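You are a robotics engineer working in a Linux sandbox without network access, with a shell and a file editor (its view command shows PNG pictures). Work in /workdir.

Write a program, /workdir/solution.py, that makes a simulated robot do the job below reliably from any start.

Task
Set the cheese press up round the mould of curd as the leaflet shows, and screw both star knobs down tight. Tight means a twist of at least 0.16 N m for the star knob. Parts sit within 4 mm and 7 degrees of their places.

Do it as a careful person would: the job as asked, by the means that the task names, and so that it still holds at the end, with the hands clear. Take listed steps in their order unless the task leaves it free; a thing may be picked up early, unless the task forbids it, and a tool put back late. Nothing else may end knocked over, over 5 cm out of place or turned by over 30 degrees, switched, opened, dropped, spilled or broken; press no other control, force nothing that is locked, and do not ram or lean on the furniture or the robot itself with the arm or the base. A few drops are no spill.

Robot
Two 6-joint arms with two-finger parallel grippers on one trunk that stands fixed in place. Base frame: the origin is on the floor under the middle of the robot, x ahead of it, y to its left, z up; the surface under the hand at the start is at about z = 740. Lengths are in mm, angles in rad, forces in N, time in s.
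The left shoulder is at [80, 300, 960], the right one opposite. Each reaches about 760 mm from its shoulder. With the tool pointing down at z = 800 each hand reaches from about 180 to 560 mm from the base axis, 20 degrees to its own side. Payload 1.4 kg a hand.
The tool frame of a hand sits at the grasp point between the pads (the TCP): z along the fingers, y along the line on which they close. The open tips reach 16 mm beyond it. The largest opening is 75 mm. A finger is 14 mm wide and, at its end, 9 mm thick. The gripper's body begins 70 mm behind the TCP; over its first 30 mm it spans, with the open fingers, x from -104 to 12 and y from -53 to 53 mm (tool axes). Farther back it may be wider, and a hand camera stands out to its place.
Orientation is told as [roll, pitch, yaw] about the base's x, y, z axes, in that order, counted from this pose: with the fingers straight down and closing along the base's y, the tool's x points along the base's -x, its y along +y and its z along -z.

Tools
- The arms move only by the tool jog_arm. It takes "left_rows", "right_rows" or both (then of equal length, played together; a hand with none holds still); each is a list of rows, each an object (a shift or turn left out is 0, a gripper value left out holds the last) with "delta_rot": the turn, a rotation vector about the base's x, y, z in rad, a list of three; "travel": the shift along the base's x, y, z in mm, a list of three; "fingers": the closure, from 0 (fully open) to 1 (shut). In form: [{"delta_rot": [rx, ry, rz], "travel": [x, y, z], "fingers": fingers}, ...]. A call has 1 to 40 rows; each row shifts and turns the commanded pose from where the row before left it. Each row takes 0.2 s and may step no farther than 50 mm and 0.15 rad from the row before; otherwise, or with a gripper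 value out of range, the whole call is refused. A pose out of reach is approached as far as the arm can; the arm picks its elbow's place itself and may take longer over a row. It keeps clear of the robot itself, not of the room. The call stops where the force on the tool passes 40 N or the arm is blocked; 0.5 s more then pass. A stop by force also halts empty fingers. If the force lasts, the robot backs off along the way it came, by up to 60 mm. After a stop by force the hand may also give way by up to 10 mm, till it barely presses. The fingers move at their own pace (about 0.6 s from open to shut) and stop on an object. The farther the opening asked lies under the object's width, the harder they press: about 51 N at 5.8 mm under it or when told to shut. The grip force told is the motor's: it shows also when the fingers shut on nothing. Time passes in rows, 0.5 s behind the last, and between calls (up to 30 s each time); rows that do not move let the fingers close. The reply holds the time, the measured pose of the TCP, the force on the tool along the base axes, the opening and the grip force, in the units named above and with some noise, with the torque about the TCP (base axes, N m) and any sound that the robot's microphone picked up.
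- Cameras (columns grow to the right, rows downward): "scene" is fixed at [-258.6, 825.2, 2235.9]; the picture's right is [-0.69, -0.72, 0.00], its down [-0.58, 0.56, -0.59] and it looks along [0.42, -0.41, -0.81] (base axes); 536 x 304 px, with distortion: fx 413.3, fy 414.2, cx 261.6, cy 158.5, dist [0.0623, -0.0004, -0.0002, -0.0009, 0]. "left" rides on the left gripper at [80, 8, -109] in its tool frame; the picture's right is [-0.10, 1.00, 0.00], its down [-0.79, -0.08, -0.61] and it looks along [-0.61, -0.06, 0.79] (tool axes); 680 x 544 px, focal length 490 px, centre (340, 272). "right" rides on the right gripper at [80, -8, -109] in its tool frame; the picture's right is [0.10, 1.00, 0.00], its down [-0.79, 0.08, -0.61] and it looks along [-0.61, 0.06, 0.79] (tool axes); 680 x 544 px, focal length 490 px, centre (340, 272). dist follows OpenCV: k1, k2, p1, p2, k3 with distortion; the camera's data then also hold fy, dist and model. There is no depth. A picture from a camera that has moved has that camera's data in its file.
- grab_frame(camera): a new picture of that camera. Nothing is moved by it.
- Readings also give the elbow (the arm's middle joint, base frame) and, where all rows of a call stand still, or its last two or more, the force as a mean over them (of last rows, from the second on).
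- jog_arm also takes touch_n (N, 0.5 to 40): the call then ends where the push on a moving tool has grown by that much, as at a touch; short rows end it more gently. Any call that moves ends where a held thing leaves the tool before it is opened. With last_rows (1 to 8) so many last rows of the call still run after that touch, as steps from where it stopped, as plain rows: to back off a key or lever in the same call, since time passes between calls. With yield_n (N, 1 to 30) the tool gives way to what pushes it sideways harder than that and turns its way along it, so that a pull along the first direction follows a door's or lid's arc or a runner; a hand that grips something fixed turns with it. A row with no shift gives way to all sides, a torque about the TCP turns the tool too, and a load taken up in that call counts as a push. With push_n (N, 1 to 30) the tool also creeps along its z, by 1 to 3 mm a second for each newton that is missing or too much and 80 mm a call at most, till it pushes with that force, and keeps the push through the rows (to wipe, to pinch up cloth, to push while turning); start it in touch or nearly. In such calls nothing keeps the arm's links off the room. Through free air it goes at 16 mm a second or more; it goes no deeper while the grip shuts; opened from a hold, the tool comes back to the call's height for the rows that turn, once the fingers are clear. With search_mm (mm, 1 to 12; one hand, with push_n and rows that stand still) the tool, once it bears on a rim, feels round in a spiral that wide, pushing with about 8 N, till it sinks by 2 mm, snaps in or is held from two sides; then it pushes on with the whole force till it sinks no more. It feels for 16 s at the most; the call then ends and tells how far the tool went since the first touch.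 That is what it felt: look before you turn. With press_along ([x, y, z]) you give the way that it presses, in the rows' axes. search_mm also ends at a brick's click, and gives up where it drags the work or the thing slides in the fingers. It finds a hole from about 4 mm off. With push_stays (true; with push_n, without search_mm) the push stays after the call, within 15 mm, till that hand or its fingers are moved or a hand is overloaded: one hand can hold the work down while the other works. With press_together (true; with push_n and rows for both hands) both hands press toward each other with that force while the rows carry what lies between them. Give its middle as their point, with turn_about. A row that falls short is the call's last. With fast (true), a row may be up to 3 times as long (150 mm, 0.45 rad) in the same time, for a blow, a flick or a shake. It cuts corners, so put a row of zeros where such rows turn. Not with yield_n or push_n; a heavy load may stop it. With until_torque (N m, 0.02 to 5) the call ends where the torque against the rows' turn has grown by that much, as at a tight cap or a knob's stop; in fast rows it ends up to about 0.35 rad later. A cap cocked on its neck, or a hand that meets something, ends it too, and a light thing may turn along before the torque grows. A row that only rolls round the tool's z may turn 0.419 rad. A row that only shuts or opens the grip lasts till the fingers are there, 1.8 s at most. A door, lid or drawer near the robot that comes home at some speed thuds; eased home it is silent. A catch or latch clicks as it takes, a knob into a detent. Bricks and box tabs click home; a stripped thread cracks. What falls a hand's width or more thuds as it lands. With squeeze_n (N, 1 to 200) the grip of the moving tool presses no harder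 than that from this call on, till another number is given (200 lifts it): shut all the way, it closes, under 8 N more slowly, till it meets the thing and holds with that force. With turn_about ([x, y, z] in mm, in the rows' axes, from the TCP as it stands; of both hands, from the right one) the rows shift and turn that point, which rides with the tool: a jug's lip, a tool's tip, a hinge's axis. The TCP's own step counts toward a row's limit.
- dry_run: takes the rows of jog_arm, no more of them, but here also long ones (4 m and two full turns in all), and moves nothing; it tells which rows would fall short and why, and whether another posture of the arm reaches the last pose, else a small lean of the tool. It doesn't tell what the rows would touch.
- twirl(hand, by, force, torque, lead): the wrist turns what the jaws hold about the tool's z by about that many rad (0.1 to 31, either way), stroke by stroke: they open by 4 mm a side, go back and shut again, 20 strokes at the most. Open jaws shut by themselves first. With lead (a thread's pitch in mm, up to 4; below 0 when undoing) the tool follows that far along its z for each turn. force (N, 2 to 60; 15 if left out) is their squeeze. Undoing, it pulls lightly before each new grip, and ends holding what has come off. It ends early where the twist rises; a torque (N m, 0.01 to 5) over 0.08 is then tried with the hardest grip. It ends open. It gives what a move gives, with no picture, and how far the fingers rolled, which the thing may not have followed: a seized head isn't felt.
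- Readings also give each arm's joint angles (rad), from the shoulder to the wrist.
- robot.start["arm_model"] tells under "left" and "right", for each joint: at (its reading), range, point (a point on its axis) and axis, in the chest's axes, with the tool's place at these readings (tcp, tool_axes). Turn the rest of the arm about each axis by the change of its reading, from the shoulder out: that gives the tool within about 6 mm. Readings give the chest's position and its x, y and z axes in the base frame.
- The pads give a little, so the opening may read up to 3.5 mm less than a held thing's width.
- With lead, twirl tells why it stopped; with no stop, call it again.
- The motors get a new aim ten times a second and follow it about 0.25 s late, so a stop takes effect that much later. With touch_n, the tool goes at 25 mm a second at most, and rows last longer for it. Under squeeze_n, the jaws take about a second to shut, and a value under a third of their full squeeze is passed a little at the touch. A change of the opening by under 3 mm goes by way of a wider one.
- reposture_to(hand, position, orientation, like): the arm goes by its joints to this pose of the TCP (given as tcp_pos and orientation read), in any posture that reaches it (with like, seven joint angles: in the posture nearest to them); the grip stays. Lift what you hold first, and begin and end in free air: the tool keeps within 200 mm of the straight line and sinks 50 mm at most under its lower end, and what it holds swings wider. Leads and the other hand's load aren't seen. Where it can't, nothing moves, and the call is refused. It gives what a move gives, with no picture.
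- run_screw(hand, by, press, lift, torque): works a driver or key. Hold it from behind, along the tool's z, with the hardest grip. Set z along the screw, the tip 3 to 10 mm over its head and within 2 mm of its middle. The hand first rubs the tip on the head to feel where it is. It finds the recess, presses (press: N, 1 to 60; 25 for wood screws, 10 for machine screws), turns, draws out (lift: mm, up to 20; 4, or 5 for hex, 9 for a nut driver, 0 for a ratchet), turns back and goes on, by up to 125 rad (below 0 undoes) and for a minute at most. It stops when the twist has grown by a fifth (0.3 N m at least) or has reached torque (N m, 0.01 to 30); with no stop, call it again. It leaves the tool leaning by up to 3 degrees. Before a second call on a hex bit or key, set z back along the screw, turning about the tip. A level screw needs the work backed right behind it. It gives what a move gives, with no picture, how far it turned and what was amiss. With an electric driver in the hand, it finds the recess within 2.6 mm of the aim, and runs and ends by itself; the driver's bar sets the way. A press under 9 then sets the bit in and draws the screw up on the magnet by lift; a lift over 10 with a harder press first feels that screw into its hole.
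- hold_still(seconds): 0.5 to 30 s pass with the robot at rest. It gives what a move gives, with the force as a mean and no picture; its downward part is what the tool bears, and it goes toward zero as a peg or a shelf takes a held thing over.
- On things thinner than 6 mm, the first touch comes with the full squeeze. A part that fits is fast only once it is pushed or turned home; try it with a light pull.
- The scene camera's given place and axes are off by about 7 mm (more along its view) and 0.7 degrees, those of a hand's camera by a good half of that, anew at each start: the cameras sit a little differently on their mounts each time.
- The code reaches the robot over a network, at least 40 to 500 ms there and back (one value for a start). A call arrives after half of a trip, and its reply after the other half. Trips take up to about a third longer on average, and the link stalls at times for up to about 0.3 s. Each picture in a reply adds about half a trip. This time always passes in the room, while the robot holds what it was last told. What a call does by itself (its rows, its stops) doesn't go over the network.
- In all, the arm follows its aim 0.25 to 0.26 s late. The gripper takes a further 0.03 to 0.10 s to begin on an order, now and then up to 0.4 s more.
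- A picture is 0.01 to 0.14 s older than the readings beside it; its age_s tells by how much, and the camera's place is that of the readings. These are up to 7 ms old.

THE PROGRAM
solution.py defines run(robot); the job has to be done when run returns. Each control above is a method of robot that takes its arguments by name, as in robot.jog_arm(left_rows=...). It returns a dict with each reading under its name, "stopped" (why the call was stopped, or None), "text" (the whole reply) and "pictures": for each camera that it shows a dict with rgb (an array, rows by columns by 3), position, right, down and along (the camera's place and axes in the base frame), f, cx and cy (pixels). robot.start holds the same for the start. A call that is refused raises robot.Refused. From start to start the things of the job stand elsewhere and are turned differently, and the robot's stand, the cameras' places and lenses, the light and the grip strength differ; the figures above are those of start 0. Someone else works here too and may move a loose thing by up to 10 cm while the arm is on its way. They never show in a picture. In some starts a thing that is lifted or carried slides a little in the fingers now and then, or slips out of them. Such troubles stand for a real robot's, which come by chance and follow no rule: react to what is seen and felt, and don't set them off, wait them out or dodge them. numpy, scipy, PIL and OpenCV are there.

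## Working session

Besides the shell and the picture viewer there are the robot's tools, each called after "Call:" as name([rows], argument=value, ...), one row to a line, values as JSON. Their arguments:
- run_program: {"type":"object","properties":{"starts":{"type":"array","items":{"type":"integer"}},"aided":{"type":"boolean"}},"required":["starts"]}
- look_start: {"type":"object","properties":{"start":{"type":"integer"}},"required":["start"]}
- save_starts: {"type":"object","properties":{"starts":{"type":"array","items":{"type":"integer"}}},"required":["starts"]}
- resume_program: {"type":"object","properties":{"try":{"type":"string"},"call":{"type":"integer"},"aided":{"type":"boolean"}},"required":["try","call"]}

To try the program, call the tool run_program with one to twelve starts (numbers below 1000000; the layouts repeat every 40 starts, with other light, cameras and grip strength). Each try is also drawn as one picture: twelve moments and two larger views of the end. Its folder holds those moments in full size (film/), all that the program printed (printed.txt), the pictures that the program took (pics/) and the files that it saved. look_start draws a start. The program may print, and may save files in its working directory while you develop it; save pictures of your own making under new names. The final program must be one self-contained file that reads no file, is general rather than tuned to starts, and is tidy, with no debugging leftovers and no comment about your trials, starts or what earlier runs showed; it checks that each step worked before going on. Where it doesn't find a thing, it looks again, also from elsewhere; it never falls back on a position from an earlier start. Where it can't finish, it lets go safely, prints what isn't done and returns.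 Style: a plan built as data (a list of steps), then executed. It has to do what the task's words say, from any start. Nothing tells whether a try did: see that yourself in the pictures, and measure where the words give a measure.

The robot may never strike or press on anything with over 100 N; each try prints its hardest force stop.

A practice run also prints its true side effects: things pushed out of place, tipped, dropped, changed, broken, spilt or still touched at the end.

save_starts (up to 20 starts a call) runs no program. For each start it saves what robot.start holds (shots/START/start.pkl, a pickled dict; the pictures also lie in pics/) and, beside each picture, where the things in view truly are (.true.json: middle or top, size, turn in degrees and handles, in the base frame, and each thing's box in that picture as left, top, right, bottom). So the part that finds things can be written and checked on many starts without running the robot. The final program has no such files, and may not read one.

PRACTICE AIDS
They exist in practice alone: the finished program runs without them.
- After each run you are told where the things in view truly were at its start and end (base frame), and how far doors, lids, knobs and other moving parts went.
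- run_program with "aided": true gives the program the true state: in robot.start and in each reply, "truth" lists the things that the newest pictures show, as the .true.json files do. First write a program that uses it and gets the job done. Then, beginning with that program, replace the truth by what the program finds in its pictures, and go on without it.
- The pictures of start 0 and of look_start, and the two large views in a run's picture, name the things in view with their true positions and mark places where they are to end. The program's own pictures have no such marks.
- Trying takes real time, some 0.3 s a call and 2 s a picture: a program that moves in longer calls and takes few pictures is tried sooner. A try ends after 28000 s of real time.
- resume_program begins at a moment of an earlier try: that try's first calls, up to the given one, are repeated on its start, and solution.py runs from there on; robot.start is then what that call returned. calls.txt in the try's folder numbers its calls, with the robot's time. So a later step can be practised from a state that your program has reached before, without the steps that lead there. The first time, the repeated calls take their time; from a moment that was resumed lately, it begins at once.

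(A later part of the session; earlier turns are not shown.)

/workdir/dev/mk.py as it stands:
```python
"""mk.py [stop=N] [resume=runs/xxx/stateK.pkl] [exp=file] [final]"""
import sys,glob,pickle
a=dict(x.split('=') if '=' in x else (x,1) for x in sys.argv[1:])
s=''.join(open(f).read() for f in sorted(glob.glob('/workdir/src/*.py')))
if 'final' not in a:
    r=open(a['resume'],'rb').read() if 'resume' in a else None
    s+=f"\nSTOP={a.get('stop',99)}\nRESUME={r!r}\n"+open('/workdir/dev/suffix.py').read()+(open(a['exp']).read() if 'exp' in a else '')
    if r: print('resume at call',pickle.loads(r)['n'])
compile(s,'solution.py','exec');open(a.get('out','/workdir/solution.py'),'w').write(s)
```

View /workdir/dev/m1.png

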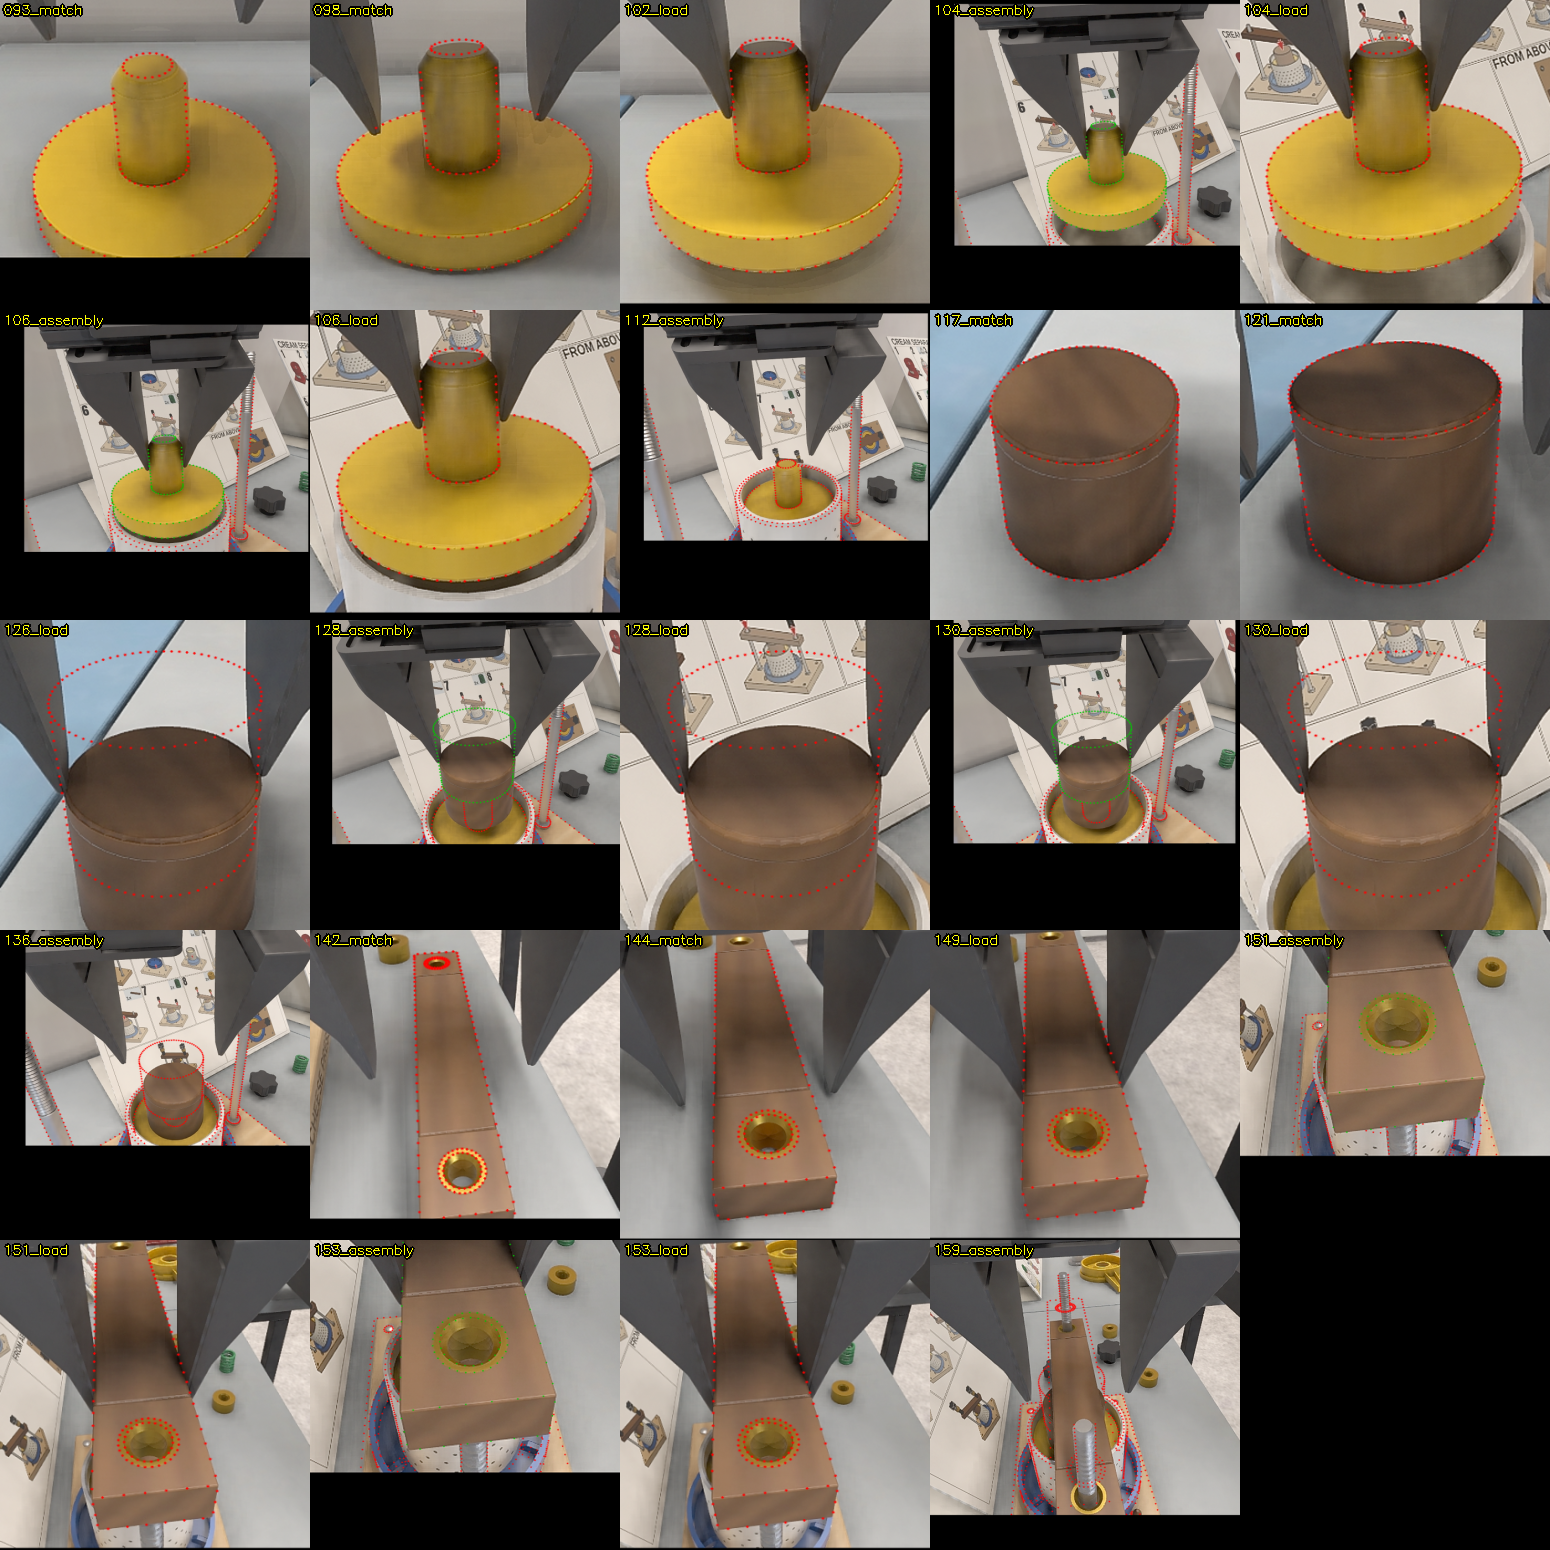

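```bash
cd /workdir && wc -l src/*.py dev/mk.py dev/suffix.py && cat src/a_kin.py src/b_shapes.py src/c_parts.py
```

```text
  185 src/a_kin.py
  141 src/b_shapes.py
  115 src/c_parts.py
  172 src/d_vision.py
  120 src/e_calib.py
   67 src/f_find.py
  139 src/g_room.py
  226 src/h_plan.py
  100 src/i_hand.py
  230 src/j_job.py
    9 dev/mk.py
  128 dev/suffix.py
 1632 total
"""Sets up the cheese press as its leaflet shows and screws both star knobs tight.

The hand cameras do all the finding. Each arm is first calibrated on the press itself; every part is then
measured on the table, again in the fingers, and against its place before it is lowered.
Lengths are in mm, angles in rad. A body's origin is the middle of its underside.
"""
from copy import copy
from dataclasses import dataclass
from functools import lru_cache
from itertools import islice, product

import cv2
import numpy as np
from scipy.optimize import least_squares
from scipy.sparse.csgraph import dijkstra
from scipy.spatial import ConvexHull
from scipy.spatial.transform import Rotation

TABLE = 740.0
UP = np.array([0.0, 0.0, 1.0])
DEG = np.pi / 180
SIDES = {"left": 1, "right": -1}


class Trouble(Exception):
    """A step did not work out."""


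# ---------------------------------------------------------------- geometry and kinematics

def unit(v):
    return v / np.linalg.norm(v, axis=-1, keepdims=True)


def turn(rotvec):
    return cv2.Rodrigues(np.asarray(rotvec, float))[0]


def rotvec(R):
    return Rotation.from_matrix(R).as_rotvec()


def yawed(angle):
    return turn(UP * angle)


def heading(v):
    return np.arctan2(v[1], v[0])


def wrap(angle, period=2 * np.pi):
    return (angle + period / 2) % period - period / 2


def lean(R):
    """The angle between a body's axis and the vertical."""
    return np.arccos(np.clip(R[2, 2], -1, 1))


FINGERS_DOWN = np.diag([-1.0, 1.0, -1.0])


def tool_axes(yaw, tilt, roll=0.0):
    """The tool leaning by tilt from straight down toward the heading yaw, closing level unless rolled."""
    return yawed(yaw) @ turn([0, -tilt, 0]) @ yawed(roll) @ FINGERS_DOWN


@dataclass
class Pose:
    p: np.ndarray
    R: np.ndarray

    def __matmul__(self, other):
        return Pose(self.p + self.R @ other.p, self.R @ other.R)

    def inverse(self):
        return Pose(-self.R.T @ self.p, self.R.T)

    def world(self, points):
        return np.asarray(points, float) @ self.R.T + self.p

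    def local(self, points):
        return (points - self.p) @ self.R

    def shifted(self, by):
        return Pose(self.p + by, self.R)

    def swung(self, angle, centre):
        """Turned about the vertical through centre."""
        return Pose(centre + yawed(angle) @ (self.p - centre), yawed(angle) @ self.R)

    def way_to(self, other, step, angle_step):
        """Evenly spaced poses up to the other one."""
        shift, spin = other.p - self.p, rotvec(other.R @ self.R.T)
        n = int(np.ceil(max(np.linalg.norm(shift) / step, np.linalg.norm(spin) / angle_step, 1)))
        return [Pose(self.p + shift * k / n, turn(spin * k / n) @ self.R) for k in range(1, n + 1)]


def upright(x, y, z=TABLE, yaw=0.0):
    return Pose(np.array([x, y, z], float), yawed(yaw))


ORIGIN = upright(0, 0, 0)


UPPER_ARM, FOREARM, ELBOW_ZERO, WRIST = 264.0, 252.24, 0.2401, 74.0
TOOL_SIDE, TOOL_LENGTH = 44.0, 166.3
JOINT_LOW = np.array([-2.4, -1.3, 0.68, -1.45, 0.25, -1.95])
JOINT_HIGH = np.array([2.4, 1.9, 2.85, 1.45, 2.89, 1.95])
SAG = np.array([0, 1.0e-3, 1.2e-3, 5e-3, 15e-3, 0])  # rad per N m of gravity torque


def arm_base(side):
    return np.array([60.0, 300.0 * SIDES[side], 960.0])


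def forward(side, q):
    """The tool's pose, and the places of shoulder, elbow and both wrist joints."""
    s = SIDES[side]
    out = np.array([np.cos(q[0]), -s * np.sin(q[0]), 0])
    across = np.array([-out[1], out[0], 0])
    fore, tilt = q[1] + q[2] - ELBOW_ZERO, np.pi - q[1] - q[2] - q[3]
    swing, roll = s * (q[4] - np.pi / 2), -s * q[5]
    down = np.sin(tilt) * out - np.cos(tilt) * UP
    shoulder = arm_base(side) + 20 * out
    elbow = shoulder + UPPER_ARM * (np.sin(q[1]) * out + np.cos(q[1]) * UP)
    wrist = elbow + FOREARM * (np.sin(fore) * out + np.cos(fore) * UP)
    knuckle = wrist + WRIST * down
    z = np.cos(swing) * down + np.sin(swing) * across
    back = -np.cos(tilt) * out - np.sin(tilt) * UP
    sideways = np.cos(swing) * across - np.sin(swing) * down
    x, y = np.cos(roll) * back + np.sin(roll) * sideways, np.cos(roll) * sideways - np.sin(roll) * back
    tool = Pose(knuckle + TOOL_LENGTH * z + TOOL_SIDE * x, np.array([x, y, z]).T)
    return tool, np.array([shoulder, elbow, wrist, knuckle])


def joints_for(side, tool):
    """The joint angles for a tool pose; beyond the arm's length, those of the stretched arm."""
    s, (x, y, z) = SIDES[side], tool.R.T
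    knuckle = tool.p - TOOL_LENGTH * z - TOOL_SIDE * x - arm_base(side)
    azimuth = heading(knuckle)
    out = np.array([np.cos(azimuth), np.sin(azimuth), 0])
    tilt = np.arctan2(z @ out, -z[2])
    swing = np.arcsin(np.clip(z[1] * out[0] - z[0] * out[1], -1, 1))
    a, b = knuckle @ out - 20 - WRIST * np.sin(tilt), knuckle[2] + WRIST * np.cos(tilt)
    bend = np.arccos(np.clip((a * a + b * b - UPPER_ARM ** 2 - FOREARM ** 2) / (2 * UPPER_ARM * FOREARM), -1, 1))
    shoulder = np.arctan2(a, b) - np.arctan2(FOREARM * np.sin(bend), UPPER_ARM + FOREARM * np.cos(bend))
    elbow = bend + ELBOW_ZERO
    back = -np.cos(tilt) * out - np.sin(tilt) * UP
    return np.array([-s * azimuth, shoulder, elbow, np.pi - tilt - shoulder - elbow,
                     np.pi / 2 + s * swing, -s * np.arctan2(-back @ y, back @ x)])


def gravity_torques(q):
    tilt, swing = np.pi - q[1] - q[2] - q[3], q[4] - np.pi / 2
    wrist = np.sin(tilt) * (0.94 + 0.52 * np.cos(swing))
    elbow = wrist + 4.8 * np.sin(q[1] + q[2] - ELBOW_ZERO)
    return np.array([0, elbow + 7.8 * np.sin(q[1]), elbow, wrist, -0.52 * np.sin(swing) * np.cos(tilt), 0])


class ArmModel:
    """Links what an arm reads to where its tool and camera truly are."""

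    # joint offsets, camera shift, camera turn, the tool's own error in the first posture
    SPREAD = np.array([0.006, 0.007, 0.012, 0.06, 0.03, 0.06, 5, 5, 5, 0.007, 0.007, 0.007, 1.5, 1.5, 1.5])

    def __init__(self, side, first_joints):
        k = -SIDES[side]
        axes = np.array([[0.0976 * k, 0.9952, 0], [-0.7869, 0.0772 * k, -0.6122], [-0.6093, 0.0597 * k, 0.7907]])
        self.side, self.first_joints = side, first_joints
        self.given_mount = Pose(np.array([80, -7.8 * k, -109.2]), Rotation.from_matrix(axes.T).as_matrix())
        self.set_errors(np.zeros(len(self.SPREAD)))

    def set_errors(self, errors):
        self.errors, self.shift = errors, np.zeros(3)
        self.shift = errors[12:] + forward(self.side, self.first_joints)[0].p - self.true_tool(self.first_joints).p
        self.mount = Pose(self.given_mount.p + errors[6:9], turn(errors[9:12]) @ self.given_mount.R)

    def true_tool(self, q):
        return forward(self.side, q + self.errors[:6] + SAG * gravity_torques(q))[0].shifted(self.shift)

    def joints(self, true_tool):
        """The joint readings at which the tool truly has this pose."""
        q = joints_for(self.side, true_tool.shifted(-self.shift)) - self.errors[:6]
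        return q - SAG * gravity_torques(q - SAG * gravity_torques(q))


# ---------------------------------------------------------------- solids and their visible edges

def signed_distance(*excess):
    """The distance to a solid, from how far points lie beyond each of its bounds."""
    excess = np.array(excess)
    return np.minimum(excess.max(0), 0) + np.linalg.norm(np.maximum(excess, 0), axis=0)


def span_between(start, way, low, high):
    """Where rays enter and leave a layer, as fractions of their way."""
    way = np.where(np.abs(way) < 1e-6, 1e-6, way)
    a, b = (low + 0.2 - start) / way, (high - 0.2 - start) / way
    return np.minimum(a, b), np.maximum(a, b)


def span_in_circle(start, way, radius):
    a, b = (way ** 2).sum(1) + 1e-9, way @ start
    half = np.sqrt(np.maximum(b * b - a * (start @ start - radius ** 2), 0))
    return (-b - half) / a, (-b + half) / a


@dataclass
class Drum:
    """An upright cylinder, or with a bore a tube."""
    radius: float
    low: float
    high: float
    bore: float = 0.0
    at: tuple = (0.0, 0.0)

    @property
    def reach(self):
        return np.hypot(np.hypot(*self.at) + self.radius, self.high)

    def distance(self, points):
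        r, z = np.linalg.norm(points[..., :2] - self.at, axis=-1), points[..., 2]
        across = np.maximum(r - self.radius, self.bore - r) if self.bore else r - self.radius
        return signed_distance(across, np.maximum(self.low - z, z - self.high))

    def hides(self, eye, points):
        way, start = points - eye, eye[:2] - self.at
        a, b = span_between(eye[2], way[:, 2], self.low, self.high)
        c, d = span_in_circle(start, way[:, :2], self.radius - 0.2)
        enter, leave = np.maximum(np.maximum(a, c), 0), np.minimum(np.minimum(b, d), 1)
        if not self.bore:
            return enter < leave
        c, d = span_in_circle(start, way[:, :2], self.bore + 0.2)
        return (enter < leave) & ((enter < c) | (leave > d))


class Box:
    def __init__(self, low, high, frame=ORIGIN):
        self.low, self.high, self.frame = np.array(low, float), np.array(high, float), frame
        self.corners = frame.world(list(product(*zip(low, high))))
        self.reach = np.linalg.norm(self.corners, axis=1).max()

    def distance(self, points):
        points = self.frame.local(points)
        return signed_distance(*np.moveaxis(np.maximum(self.low - points, points - self.high), -1, 0))

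    def hides(self, eye, points):
        a, b = span_between(self.frame.local(eye), (points - eye) @ self.frame.R, self.low, self.high)
        return np.maximum(a.max(1), 0) < np.minimum(b.min(1), 1)

    def edges(self, spacing=6.0):
        pairs = [[i, i | bit] for i in range(8) for bit in (1, 2, 4) if not i & bit]
        return np.vstack([path(self.corners[pair], spacing) for pair in pairs])


class Hull:
    """The convex solid round some points."""

    def __init__(self, points):
        self.faces, self.reach = ConvexHull(points).equations, np.linalg.norm(points, axis=1).max()

    def hides(self, eye, points):
        outside, inward = self.faces[:, :3] @ eye + self.faces[:, 3], (eye - points) @ self.faces[:, :3].T
        crossing = outside / np.where(np.abs(inward) < 1e-9, 1e-9, inward)
        return np.where(inward > -1e-9, crossing, 0).max(1) < np.where(inward > -1e-9, 1, crossing).min(1).clip(max=1)


def path(corners, spacing=3.0, weight=1.0):
    """Edge samples along a polyline: rows of point, direction and weight."""
    corners, rows = np.array(corners, float), []
    for a, b in zip(corners, corners[1:]):
        n = int(np.ceil(np.linalg.norm(b - a) / spacing))
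        rows += [np.r_[a + (b - a) * (k + 0.5) / n, unit(b - a), weight] for k in range(n)]
    return np.array(rows)


def ring(radius, z, at=(0, 0), weight=1.0):
    n = int(np.clip(3 * radius, 12, 72))
    a = np.arange(n) * 2 * np.pi / n
    return np.c_[at[0] + radius * np.cos(a), at[1] + radius * np.sin(a), np.full(n, z),
                 -np.sin(a), np.cos(a), np.zeros(n), np.full(n, weight)]


def flanks(drum, eye):
    """Edge samples along the two sides of a drum's silhouette."""
    toward = eye[:2] - drum.at
    half = np.arccos(min(drum.radius / np.linalg.norm(toward), 1))
    n = int(np.clip((drum.high - drum.low) / 2.5, 3, 36))
    z = np.tile(drum.low + (drum.high - drum.low) * (np.arange(n) + 0.5) / n, 2)
    a = np.repeat(heading(toward) + np.array([-half, half]), n)
    return np.c_[drum.at + drum.radius * np.c_[np.cos(a), np.sin(a)], z, np.tile([0, 0, 1, 1], (2 * n, 1))]


class Shape:
    def __init__(self, solids, marks, rounds=()):
        self.solids, self.marks, self.rounds = solids, np.vstack([np.zeros((0, 7)), *marks]), rounds
        self.reach = max((solid.reach for solid in solids), default=0)

    def edges(self, eye):
        return np.vstack([self.marks] + [flanks(drum, eye) for drum in self.rounds])


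@dataclass
class Body:
    shape: Shape
    pose: Pose

    def distance(self, points):
        points = self.pose.local(points)
        return np.min([solid.distance(points) for solid in self.shape.solids], axis=0)

    def hides(self, eye, points):
        eye, points = self.pose.local(eye), self.pose.local(points)
        return np.any([np.zeros(len(points))] + [solid.hides(eye, points) for solid in self.shape.solids], axis=0)


class Group:
    """Bodies that count as one shape."""

    def __init__(self, bodies):
        self.solids = bodies

    def edges(self, eye):
        rows = [(body.pose, body.shape.edges(body.pose.local(eye))) for body in self.solids]
        return np.vstack([np.c_[pose.world(e[:, :3]), e[:, 3:6] @ pose.R.T, e[:, 6]] for pose, e in rows])


# ---------------------------------------------------------------- the gripper, the press and its parts

FINGER_BACK = np.array([[6, 2.1, 15.6], [4.6, 7.8, -10.3], [6.1, 18.6, -40.2]])
FINGER_FRONT = np.array([[6, 0, 15.6], [-6.4, 0, 15.5], [-24.1, 0.5, -3.7], [-48, 1.6, -34.7]])


def both_fingers(points, opening):
    return [(np.asarray(points) + [0, opening / 2, 0]) * [1, sign, 1] for sign in (1, -1)]


def finger_shape(opening):
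    return Shape([], [path(edge) for line in (FINGER_BACK, FINGER_FRONT) for edge in both_fingers(line, opening)])


def gripper_pieces(side, opening):
    """Convex pieces that together cover what a hand's camera sees of its gripper."""
    tip = [*FINGER_BACK[:2], *FINGER_FRONT[:3]]
    root = [FINGER_BACK[1], FINGER_FRONT[2], (4.6, 0, -10.3), (-56, 1.9, -45), (7, 24, -53), (7, 24, -75), (7, 0, -75)]
    rack = np.array(list(product((8, -30), (opening / 2 - 37, opening / 2 + 24), (-60, -80))))
    return both_fingers(tip, opening) + both_fingers(root, opening) + [rack * [1, SIDES[side], 1]]


PALE_WOOD = ((28, 38), (0.26, 0.55), (0.45, 9))  # hue, saturation, brightness against the table's
BOARD = np.array([69.7, 112, 21.8])
RODS, ROD_TOP = [(0, 88), (0, -88)], 212.0
PEGS, SCREWS = list(product((47.4, -47.4), repeat=2)), list(product((56, -56), (98, -98)))


def press_shape():
    board = Box(BOARD * [-1, -1, 0.1], BOARD)
    rods = [drum for at in RODS for drum in (Drum(4.9, 27, 160, at=at), Drum(4.6, 160, ROD_TOP, at=at))]
    flanges = [Drum(9, BOARD[2], 27, at=at) for at in RODS]
    pegs = [Drum(3.6, BOARD[2], 34, at=at) for at in PEGS]
    marks = [ring(9, 27, at, 0.5) for at in RODS] + [ring(4, BOARD[2], at, 0.5) for at in SCREWS]
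    rounds = rods + [Drum(3.6, BOARD[2], 30, at=at) for at in PEGS]
    return Shape([board, *rods, *flanges, *pegs], [board.edges(), *marks], rounds)


PRESS = press_shape()


@dataclass
class Part:
    """A kind of loose part: how it looks and how it is held."""
    name: str
    shape: Shape
    radius: float
    height: float
    colour: tuple  # hue, saturation and brightness ranges
    patch: tuple  # half length, half width and height of the patch that has this colour
    period: float  # the turn after which it looks the same; 0 if it is round
    width: float  # between the pads
    grips: tuple  # where the pads' middle goes, for a tool that heads along the part's x


def tray_shape():
    wall = Drum(62, 0, 21.5, 58.2)
    ribs = [Box((45.3, -1.6, 4), (58.2, 1.6, 11.5), upright(0, 0, 0, k * 60 * DEG)) for k in range(6)]
    rings = [ring(62, 21.5), ring(58.2, 21.5), ring(62, 0, weight=0.4), ring(58.2, 4, weight=0.5)]
    return Shape([wall, Drum(62, 0, 4), *ribs], rings + [rib.edges(5) * [1, 1, 1, 1, 1, 1, 0.4] for rib in ribs], [wall])


def mould_shape():
    wall = Drum(44, 0, 77.5, 40.3)
    rings = [ring(44, 77.5), ring(41, 77.5, weight=0.6), ring(44, 0), ring(40.3, 51, weight=0.4)]
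    return Shape([wall, Drum(44, 0, 51)], rings, [wall])


def follower_shape():
    disc, stem = Drum(38.8, 0, 10), Drum(11.2, 10, 40)
    return Shape([disc, stem, Drum(7.6, 10, 45.6)], [ring(38.8, 10), ring(38.8, 0.5), ring(11.2, 10), ring(7.6, 45.6)],
                 [disc, stem])


def bar_shape():
    bar = Box((-105.8, -17.8, 0), (105.8, 17.8, 17.7))
    return Shape([bar], [bar.edges()] + [ring(r, 17.7, at[::-1]) for at in RODS for r in (9.7, 7.8)])


def knob_shape():
    a = np.arange(37) * 10 * DEG
    r, hub = 21 - 2.4 * (1 - np.cos(6 * a)), Drum(10.7, 0, 12)
    stars = [path(np.c_[r * np.cos(a), r * np.sin(a), np.full(37, z)], 9) for z in (12, 28)]
    return Shape([hub, Drum(16.5, 12, 28)], [*stars, ring(10.7, 0)], [hub])


def sleeve(radius, low, high, bore=0.0):
    drum = Drum(radius, low, high, bore)
    return Shape([drum], [ring(radius, low), ring(radius, high)] + [ring(bore, high)] * bool(bore), [drum])


def leaflet_shape():
    """An A3 sheet on a wedge, in the sheet's own frame, with the large picture of the press from above."""
    frames = [[(0, y0, z0), (0, y1, z0), (0, y1, z1), (0, y0, z1), (0, y0, z0)]
              for y0, y1, z0, z1 in ((-210, 210, 2, 297), (-155, -44, 12, 81))]
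    return Shape([Box((0, -210, 0), (180, 210, 297))], [path(frames[0], 12), path(frames[1], 5)])


LEAFLET, LEAFLET_LEAN = leaflet_shape(), Pose(np.zeros(3), turn([0, 27 * DEG, 0]))
KNOB_BULK = Shape([Drum(21, 0, 28)], [])
DARK_WOOD, YELLOW = ((10, 28), (0.25, 0.7), (0.1, 9)), ((33, 58), (0.5, 1), (0.2, 9))
TRAY = Part("whey tray", tray_shape(), 62, 22, ((213, 236), (0.28, 1), (0.1, 9)), (62, 62, 14), 60 * DEG,
            4, ((-4, 60, 17), (-4, -60, 17)))
MOULD = Part("mould", mould_shape(), 44, 78, ((24, 56), (0.09, 0.3), (0.4, 9)), (38, 38, 66), 0,
             4, ((-2, 42, 70), (-2, -42, 70)))
FOLLOWER = Part("follower", follower_shape(), 39, 46, YELLOW, (39, 39, 8), 0, 22.5, ((0, 0, 35),))
BLOCK = Part("pusher block", sleeve(25.8, 0, 42), 26, 42, DARK_WOOD, (26, 26, 21), 0, 52, ((0, 0, 28),))
BAR = Part("bar", bar_shape(), 108, 18, DARK_WOOD, (106, 18, 14), np.pi, 36, ((0, 0, 14), (-30, 0, 14), (-55, 0, 14)))
SPRING = Part("spring", sleeve(10.3, 2, 30.5, 7.6), 11, 32, ((90, 170), (0.16, 1), (0.1, 9)), (11, 11, 16), 0,
              21, ((0, 0, 21),))
COLLAR = Part("collar", sleeve(14.3, 0, 15.8, 6.9), 14.5, 16, YELLOW, (14, 14, 8), 0, 29, ((0, 0, 14),))
KNOB = Part("star knob", knob_shape(), 21, 28, ((0, 360), (0, 0.35), (0, 0.68)), (19, 19, 20), 60 * DEG,
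            38, ((0, 0, 21),))
```

```bash
cd /workdir && cat src/d_vision.py src/e_calib.py src/f_find.py
```

```text
# ---------------------------------------------------------------- pictures

EDGE_CONTRAST = 2.0
OPPONENT_COLOURS = np.array([[33, 34, 33], [110, -110, 0], [55, 55, -110]], np.float32)


def sample(image, pixels):
    pixels = np.asarray(pixels, np.float32)
    if pixels.ndim == 2:
        return sample(image, pixels[:, None])[:, 0]
    return cv2.remap(image, pixels[..., 0], pixels[..., 1], cv2.INTER_LINEAR)


def table_grey(rgb):
    """The colour of the bare table in a picture that shows much of it."""
    colours = rgb[::4, ::4].reshape(-1, 3) + 4.0
    colours = colours[(colours.mean(1) > 70) & (colours.mean(1) < 235)]
    tints, tint = np.log(colours[:, [0, 2]] / colours[:, [1]]), np.array([0.03, -0.04])
    for spread in (0.15, 0.1, 0.06):
        near = np.linalg.norm(tints - tint, axis=1) < spread
        tint = np.median(tints[near], axis=0)
    return np.median(colours[near, 1]) * np.exp([tint[0], 0, tint[1]])


def in_colour(hsv, colour):
    low, high = np.array(colour).T
    return ((hsv >= low) & (hsv <= high)).all(-1)


class View:
    """A hand camera's picture, with the readings that place it."""

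    def __init__(self, picture, model, joints, opening, grey):
        self.model, self.joints, self.opening = model, joints, opening
        self.focal, self.centre = picture["f"], np.array([picture["cx"], picture["cy"]]) - 0.5
        balanced = (picture["rgb"] / grey).astype(np.float32)
        self.hsv = cv2.cvtColor(cv2.blur(balanced, (3, 3)), cv2.COLOR_RGB2HSV)
        self.tones = cv2.transform(np.sqrt(cv2.GaussianBlur(balanced, (0, 0), 0.7) + 0.05), OPPONENT_COLOURS)
        self.place()

    def place(self, margin=4):
        """Takes the camera's pose from the arm's model and masks the gripper."""
        self.tool = self.model.true_tool(self.joints)
        self.camera = self.tool @ self.model.mount
        covered = np.zeros(self.hsv.shape[:2], np.uint8)
        for piece in gripper_pieces(self.model.side, self.opening):
            hull = cv2.convexHull(self.project(self.tool.world(piece)).round().astype(np.int32))
            cv2.fillConvexPoly(covered, hull, 1)
        covered[-30:] = 1
        self.free = 1 - cv2.dilate(covered, np.ones((2 * margin + 1,) * 2, np.uint8)).astype(np.float32)
        self.in_front = []

    def between_fingers(self):
        """The same view for a thing in the grip, which may stand before the fingers as well as behind them."""
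        view = copy(self)
        view.free = np.ones_like(self.free)
        pieces = gripper_pieces(self.model.side, self.opening + 3)
        view.in_front = [Body(Shape([Hull(piece) for piece in pieces], []), self.tool)]
        return view

    def project(self, points, camera=None):
        ahead = (camera or self.camera).local(points)
        return self.focal * ahead[..., :2] / np.maximum(ahead[..., 2:], 1) + self.centre

    def on_level(self, pixels, z):
        """Where the rays of these pixels meet the height z."""
        flat = (np.asarray(pixels, float) - self.centre) / self.focal
        rays = np.concatenate([flat, np.ones_like(flat[..., :1])], axis=-1) @ self.camera.R.T
        return self.camera.p + rays * (z - self.camera.p[2]) / np.minimum(rays[..., 2:], -1e-3)

    def shows(self, points, others=()):
        seen = sample(self.free, self.project(points)) > 0.99
        for body in (*others, *self.in_front):
            seen &= ~body.hides(self.camera.p, points)
        return seen

    def outline(self, body, others=()):
        """The body's edge samples in sight: points, pixels, normals in the picture, weights."""
        edges = body.shape.edges(body.pose.local(self.camera.p))
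        edges = edges[self.shows(body.pose.world(edges[:, :3]), [body, *others])]
        points = body.pose.world(edges[:, :3])
        pixels = self.project(points)
        along = self.project(points + 0.1 * edges[:, 3:6] @ body.pose.R.T) - pixels
        return points, pixels, unit(along[:, ::-1] * [-1, 1] + 1e-12), edges[:, 6]

    def nearest_edges(self, pixels, normals, blur):
        """How far along each normal the likeliest edge lies, and how clear it is (0 to 1)."""
        reach = np.ceil(2.5 * blur) + 1
        offsets = np.arange(-reach, reach + 0.1, 0.5)
        lines = pixels[:, None] + offsets[:, None] * normals[:, None]
        beside = (normals[:, ::-1] * [1, -1])[:, None]
        tones = sum(sample(self.tones, lines + k * beside) for k in (-1.5, 0, 1.5)) / 3
        step = np.linalg.norm(tones[:, 2:] - tones[:, :-2], axis=2)
        before, middle, after = step[:, :-2], step[:, 1:-1], step[:, 2:]
        peaks = (middle >= before) & (middle > after) & (sample(self.free, lines)[:, 2:-2] > 0.99)
        clear = peaks * middle ** 2 / (middle ** 2 + EDGE_CONTRAST ** 2)
        fine = offsets[2:-2] + 0.25 * np.clip((before - after) / np.minimum(before - 2 * middle + after, -1e-6), -1, 1)
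        best = np.arange(len(pixels)), (clear * np.exp(-0.5 * (offsets[2:-2] / (1.5 * blur)) ** 2)).argmax(1)
        return fine[best], clear[best]

    def on_edges(self, pixels, normals, weights, blur=1.0):
        """For each try (a column of pixels), the share of an outline that lies on edges."""
        slopes = [cv2.GaussianBlur(cv2.Sobel(self.tones, -1, k, 1 - k, scale=blur ** 0.5 / 8), (0, 0), blur)
                  for k in (1, 0)]
        step = sum(sample(slope, pixels) * normals[:, k, None, None] for k, slope in enumerate(slopes))
        step, counted = (step ** 2).sum(2), sample(self.free, pixels) * weights[:, None]
        return (counted * step / (step + EDGE_CONTRAST ** 2)).sum(0) / (counted.sum(0) + 0.15 * weights.sum())

    def best_shift(self, body, reach, others=(), colour=None):
        """The body's pose shifted across the view, by up to reach pixels, to lie best on edges and on its colour."""
        points, pixels, normals, weights = self.outline(body, others)
        if len(points) < 6:
            return body.pose
        shifts = np.array(list(product(np.arange(-reach, reach + 1, 2.0), repeat=2)))
        score = self.on_edges(pixels[:, None] + shifts, normals, weights)
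        if colour:
            within = (0.9 * pixels + 0.1 * pixels.mean(0))[:, None] + shifts
            score += 0.5 * sample(in_colour(self.hsv, colour).astype(np.float32), within).mean(0)
        depth = self.camera.local(points)[:, 2].mean()
        return body.pose.shifted(self.camera.R[:, :2] @ shifts[score.argmax()] * depth / self.focal)


@dataclass
class Match:
    pose: Pose
    score: float  # the share of the outline in sight that lies on edges
    samples: int  # how much of the outline is in sight


def fit(view, body, spread, others=(), frame=None, blurs=(5, 3.5, 2.5, 1.5, 1, 1), start=None):
    """Lays a body's outline on a picture's edges.

    spread tells how far the body may be off: three shifts and three turns in frame (the base's axes at the
    body if left out). The search begins at the pose start.
    """
    frame = frame or Pose(body.pose.p, np.eye(3))
    first = frame.inverse() @ (start or body.pose) @ body.pose.inverse() @ frame
    prior, x = np.diag(np.maximum(spread, 1e-6) ** -2.0), np.r_[first.p, rotvec(first.R)]

    def moved():
        return frame @ Pose(x[:3], turn(x[3:])) @ frame.inverse() @ body.pose

    for blur in blurs:
        points, pixels, normals, weights = view.outline(Body(body.shape, moved()), others)
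        if len(points) < 6:
            return Match(body.pose, 0.0, 0)
        gaps, clear = view.nearest_edges(pixels, normals, blur)
        slope = np.stack([((view.project(points + 0.01 * axis) - pixels) * normals).sum(1) * 100
                          for axis in frame.R.T], axis=1)
        slope, change = np.c_[slope, np.cross(frame.local(points) - x[:3], slope)], np.zeros(6)
        for tolerance in (1, 0.7, 0.5, 0.5):
            trust = weights * clear / (1 + ((gaps - slope @ change) / (tolerance * blur)) ** 2) ** 2 / (2 * blur) ** 2
            change = np.linalg.solve(slope.T @ (slope * trust[:, None]) + prior, slope.T @ (trust * gaps) - prior @ x)
        x = x + change
    agrees = np.abs(gaps - slope @ change) < 1.2
    return Match(moved(), float((weights * clear * agrees).sum() / weights.sum()), len(points))


def fit_widely(view, body, spread, others, frame):
    """Like fit, for a body that may be off by much more than the width of its edges."""
    points, _, normals, weights = view.outline(body, others)
    if len(points) < 6:
        return Match(body.pose, 0.0, 0)
    moves = np.random.default_rng(0).normal(size=(6000, 6)) * spread
    turns = Rotation.from_rotvec(moves[:, 3:]).as_matrix()
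    tried = frame.world(np.einsum("mij,nj->nmi", turns, frame.local(points)) + moves[:, :3])
    likely = view.on_edges(view.project(tried), normals, weights, 2.5) - 0.004 * ((moves / spread) ** 2).sum(1)
    guesses = [frame @ Pose(moves[k, :3], turns[k]) @ frame.inverse() @ body.pose for k in np.argsort(-likely)[:6]]
    return max((fit(view, body, spread, others, frame, start=guess) for guess in [body.pose, *guesses]),
               key=lambda match: match.score)


# ---------------------------------------------------------------- calibration on the press

@dataclass(eq=False)
class Sighting:
    """Pixels at which a view shows known points of the press, or of the fingers."""
    view: View
    points: np.ndarray
    pixels: np.ndarray
    of_press: bool


def sighting(view, body, frame, of_press):
    points, pixels = view.outline(body)[:2]
    some = np.linspace(0, len(points) - 1, 24).astype(int)
    return Sighting(view, frame.local(points[some]), pixels[some], of_press)


def sight_fingers(view):
    """Finds the open fingers in a picture; None if they are not plain to see."""
    view.free[:] = 1
    fingers = Body(finger_shape(view.opening), view.tool)
    matches = []
    for depth in (-8, -4, 0, 4, 8):
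        start = view.best_shift(Body(fingers.shape, view.tool.shifted(view.camera.R[:, 2] * depth)), 44)
        matches.append(fit(view, fingers, [8, 8, 8, 0.004, 0.004, 0.004], start=start))
    best = max(matches, key=lambda match: match.score)
    return sighting(view, Body(fingers.shape, best.pose), best.pose, False) if best.score > 0.7 else None


def find_board(view):
    """The rough pose of the press, from the patch of pale wood that is most like its board."""
    wood = cv2.morphologyEx(in_colour(view.hsv, PALE_WOOD).astype(np.uint8), cv2.MORPH_OPEN, np.ones((5, 5)))
    grid = np.stack(np.meshgrid(np.arange(150, 850, 4.0), np.arange(-500, 500, 4.0), TABLE + BOARD[2]), -1)[:, :, 0]
    votes = sample((2 * wood.astype(np.float32) - 1) * view.free, view.project(grid))
    around = np.stack(np.meshgrid(*[np.arange(-136, 137, 4.0)] * 2, 0.0), -1)[:, :, 0]
    best, pose = 700, None
    for yaw in np.arange(-30, 31, 2) * DEG:
        board = (np.abs(around @ yawed(yaw)) < BOARD + 2).all(-1).astype(np.float32)
        total = cv2.filter2D(votes, -1, board, borderType=cv2.BORDER_CONSTANT)
        if total.max() > best:
            best, pose = total.max(), upright(*grid.reshape(-1, 3)[total.argmax(), :2], yaw=yaw)
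    return pose


def snap_to_studs(view, pose):
    """Corrects a rough pose of the press by the pegs and screws that dot its board."""
    wood = cv2.morphologyEx(in_colour(view.hsv, PALE_WOOD).astype(np.uint8), cv2.MORPH_OPEN, np.ones((2, 2)))
    count, labels, stats, centres = cv2.connectedComponentsWithStats(1 - wood, connectivity=4)
    dots = {True: [], False: []}
    for k in np.flatnonzero((stats[:, 4] > 15) & (stats[:, 4] < 900)):
        scale = view.focal / np.linalg.norm(view.on_level(centres[k], TABLE + BOARD[2]) - view.camera.p)
        if 12 < stats[k, 4] / scale ** 2 < 170 and stats[k, 2:4].max() < 20 * scale:
            saturation, value = np.median(view.hsv[labels == k], axis=0)[1:]
            dots[bool(value < 0.65 and saturation > 0.3)].append(centres[k])
    studs = [((*at, BOARD[2] + 5), True) for at in PEGS] + [((*at, BOARD[2]), False) for at in SCREWS]
    spread, x = np.array([15, 15, 12, 0.07, 0.07, 0.07]), np.zeros(6)

    def moved(x):
        return Pose(pose.p + x[:3], turn(x[3:]) @ pose.R)

    for gate in (24, 14, 6):
        pairs = []
        for stud, dark in studs:
            place = moved(x).world(stud)
            gaps = [np.linalg.norm(view.on_level(dot, place[2]) - place) for dot in dots[dark]]
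            if min(gaps, default=gate) < gate:
                pairs.append((stud, dots[dark][np.argmin(gaps)]))
        if len(pairs) < 3:
            break
        points, pixels = map(np.array, zip(*pairs))
        x = least_squares(lambda x: np.r_[(view.project(moved(x).world(points)) - pixels).ravel(), x / spread],
                          x, loss="soft_l1", x_scale=spread).x
    return moved(x)


def sight_press(view, rough):
    """Finds the press in a picture, near a rough pose; None if it is not plain to see."""
    best = max((fit(view, Body(PRESS, pose), [10, 10, 10, 0.07, 0.07, 0.07])
                for pose in (snap_to_studs(view, rough), rough)), key=lambda match: match.score)
    return sighting(view, Body(PRESS, best.pose), best.pose, True) if best.score > 0.74 and best.samples > 110 else None


def calibrate(models, sightings, press):
    """Sets the arms' errors so that all sightings agree; returns the press's pose and each sighting's miss."""
    size = len(ArmModel.SPREAD)

    def misses(x):
        for k, model in enumerate(models):
            model.set_errors(x[3 + k * size:3 + (k + 1) * size].copy())
        result = []
        for seen in sightings:
            tool = seen.view.model.true_tool(seen.view.joints)
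            frame = upright(x[0], x[1], yaw=x[2]) if seen.of_press else tool
            result.append(seen.view.project(frame.world(seen.points), tool @ seen.view.model.mount) - seen.pixels)
        return np.array(result)

    spread = np.concatenate([[200, 200, 0.5]] + [ArmModel.SPREAD] * len(models))
    start = np.concatenate([[*press.p[:2], heading(press.R[:, 0])]] + [model.errors for model in models])
    expected = np.r_[start[:3], np.zeros(size * len(models))]
    noise = np.array([4.0 if seen.of_press else 1.0 for seen in sightings])[:, None, None]
    x = least_squares(lambda x: np.r_[(misses(x) / noise).ravel(), (x - expected) / spread], start,
                      x_scale=spread, loss="soft_l1", f_scale=1.5, ftol=1e-4).x
    return upright(x[0], x[1], yaw=x[2]), np.sqrt((misses(x) ** 2).sum(2).mean(1))


def find_leaflet(views, press):
    """The pose of the leaflet that stands behind the press."""
    shifts = np.array(list(product(np.arange(60, 150, 2.5), np.arange(-280, 281, 2.5), [0]))) @ press.R.T
    tries = []
    for yaw in np.arange(-6, 7, 1.5) * DEG:
        sheet, total = press @ upright(0, 0, 0, yaw) @ LEAFLET_LEAN, 0
        points, along = sheet.world(LEAFLET.marks[::2, :3]), LEAFLET.marks[::2, 3:6] @ sheet.R.T
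        for view in views:
            middle = points + shifts.mean(0)
            normals = unit((view.project(middle + along) - view.project(middle))[:, ::-1] * [-1, 1] + 1e-9)
            total = total + view.on_edges(view.project(points[:, None] + shifts), normals, np.ones(len(points)))
        tries.append((total.max(), sheet.shifted(shifts[total.argmax()])))
    return max(tries, key=lambda entry: entry[0])[1]


# ---------------------------------------------------------------- finding parts

GRID = 3.0
TABLE_GRID = np.stack(np.meshgrid(np.arange(150, 880, GRID), np.arange(-640, 640, GRID), TABLE), -1)[:, :, 0]


def colour_spots(view, part, others):
    """Rough poses of patches on the table that have the part's colour and size, the likeliest first."""
    length, width, height = part.patch
    pixels = view.project(TABLE_GRID + UP * height)
    seen = sample(view.free, pixels)
    coloured = sample(in_colour(view.hsv, part.colour).astype(np.float32), pixels) * seen
    reach = GRID * np.ceil((length + 24) / GRID)
    around = np.stack(np.meshgrid(*[np.arange(-reach, reach + 1, GRID)] * 2, 0.0), -1)[:, :, 0]
    yaws, scores = np.arange(0, 180, 4 if length > width else 180) * DEG, []
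    for yaw in yaws:
        if length > width:
            beyond = (np.abs(around @ yawed(yaw))[..., :2] - [length, width]).max(-1)
        else:
            beyond = np.linalg.norm(around, axis=-1) - width
        inside, rim = beyond < 0, (beyond > 4) & (beyond < 14 + height / 4)
        kernel = (inside / inside.sum() - 0.9 * rim / rim.sum()).astype(np.float32)
        scores.append(cv2.filter2D(coloured, -1, kernel, borderType=cv2.BORDER_CONSTANT))
    score, spots = np.max(scores, axis=0), []
    for _ in range(10):
        cell = np.unravel_index(score.argmax(), score.shape)
        if score[cell] < 0.3:
            break
        spot = Pose(TABLE_GRID[cell], yawed(yaws[np.argmax([s[cell] for s in scores])]))
        score[np.linalg.norm(TABLE_GRID - spot.p, axis=-1) < length + 12] = 0
        if not any(body.hides(view.camera.p, spot.p[None] + UP * height)[0] for body in others):
            spots.append(spot)
    return spots


def colour_fill(view, part, pose):
    """How much more of the part's colour there is within its outline than just outside."""
    pixels = view.project(pose.world(part.shape.edges(pose.local(view.camera.p))[:, :3]))
    inside = cv2.fillConvexPoly(np.zeros(view.free.shape, np.uint8), cv2.convexHull(pixels.round().astype(np.int32)), 1)
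    outside = cv2.dilate(inside, np.ones((15, 15))) - cv2.dilate(inside, np.ones((5, 5)))
    shares = [in_colour(view.hsv[zone * view.free > 0], part.colour) for zone in (inside, outside)]
    return shares[0].sum() / (len(shares[0]) + 1) - shares[1].sum() / (len(shares[1]) + 1)


def share_in_sight(view, body, others):
    """How much of a body's outline is neither hidden by other things nor outside the picture."""
    points = body.pose.world(body.shape.edges(body.pose.local(view.camera.p))[:, :3])
    return view.shows(points[~body.hides(view.camera.p, points)], others).mean()


def match_part(view, part, rough, others, doubt=12.0):
    """The pose of a resting part that lies within about doubt of a rough one; None if it is not there."""
    reach = min(2 * np.ceil(0.7 * doubt * view.focal / np.linalg.norm(rough.p - view.camera.p)), 40)
    spread, matches, guesses = [doubt, doubt, 1.5, 0.003, 0.003, 0.1], [], [rough]
    if part is BAR:
        guesses += [rough @ upright(doubt * k, 0, 0) for k in (-1.3, -0.65, 0.65, 1.3)]
    elif part.period and doubt > 4:
        guesses += [rough.swung(spin * DEG, rough.p) for spin in (-15, 15, 30)]
    for guess in guesses:
        body = Body(part.shape, guess)
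        starts = (guess, view.best_shift(body, reach, others, part.colour))
        matches += [fit(view, body, spread, others, start=start) for start in starts]
    fill, best = max(((colour_fill(view, part, match.pose), match) for match in matches),
                     key=lambda entry: entry[1].score + 0.4 * entry[0])
    return best.pose if best.score > 0.42 and best.score + (0.4 if part is MOULD else fill) > 1 else None
```

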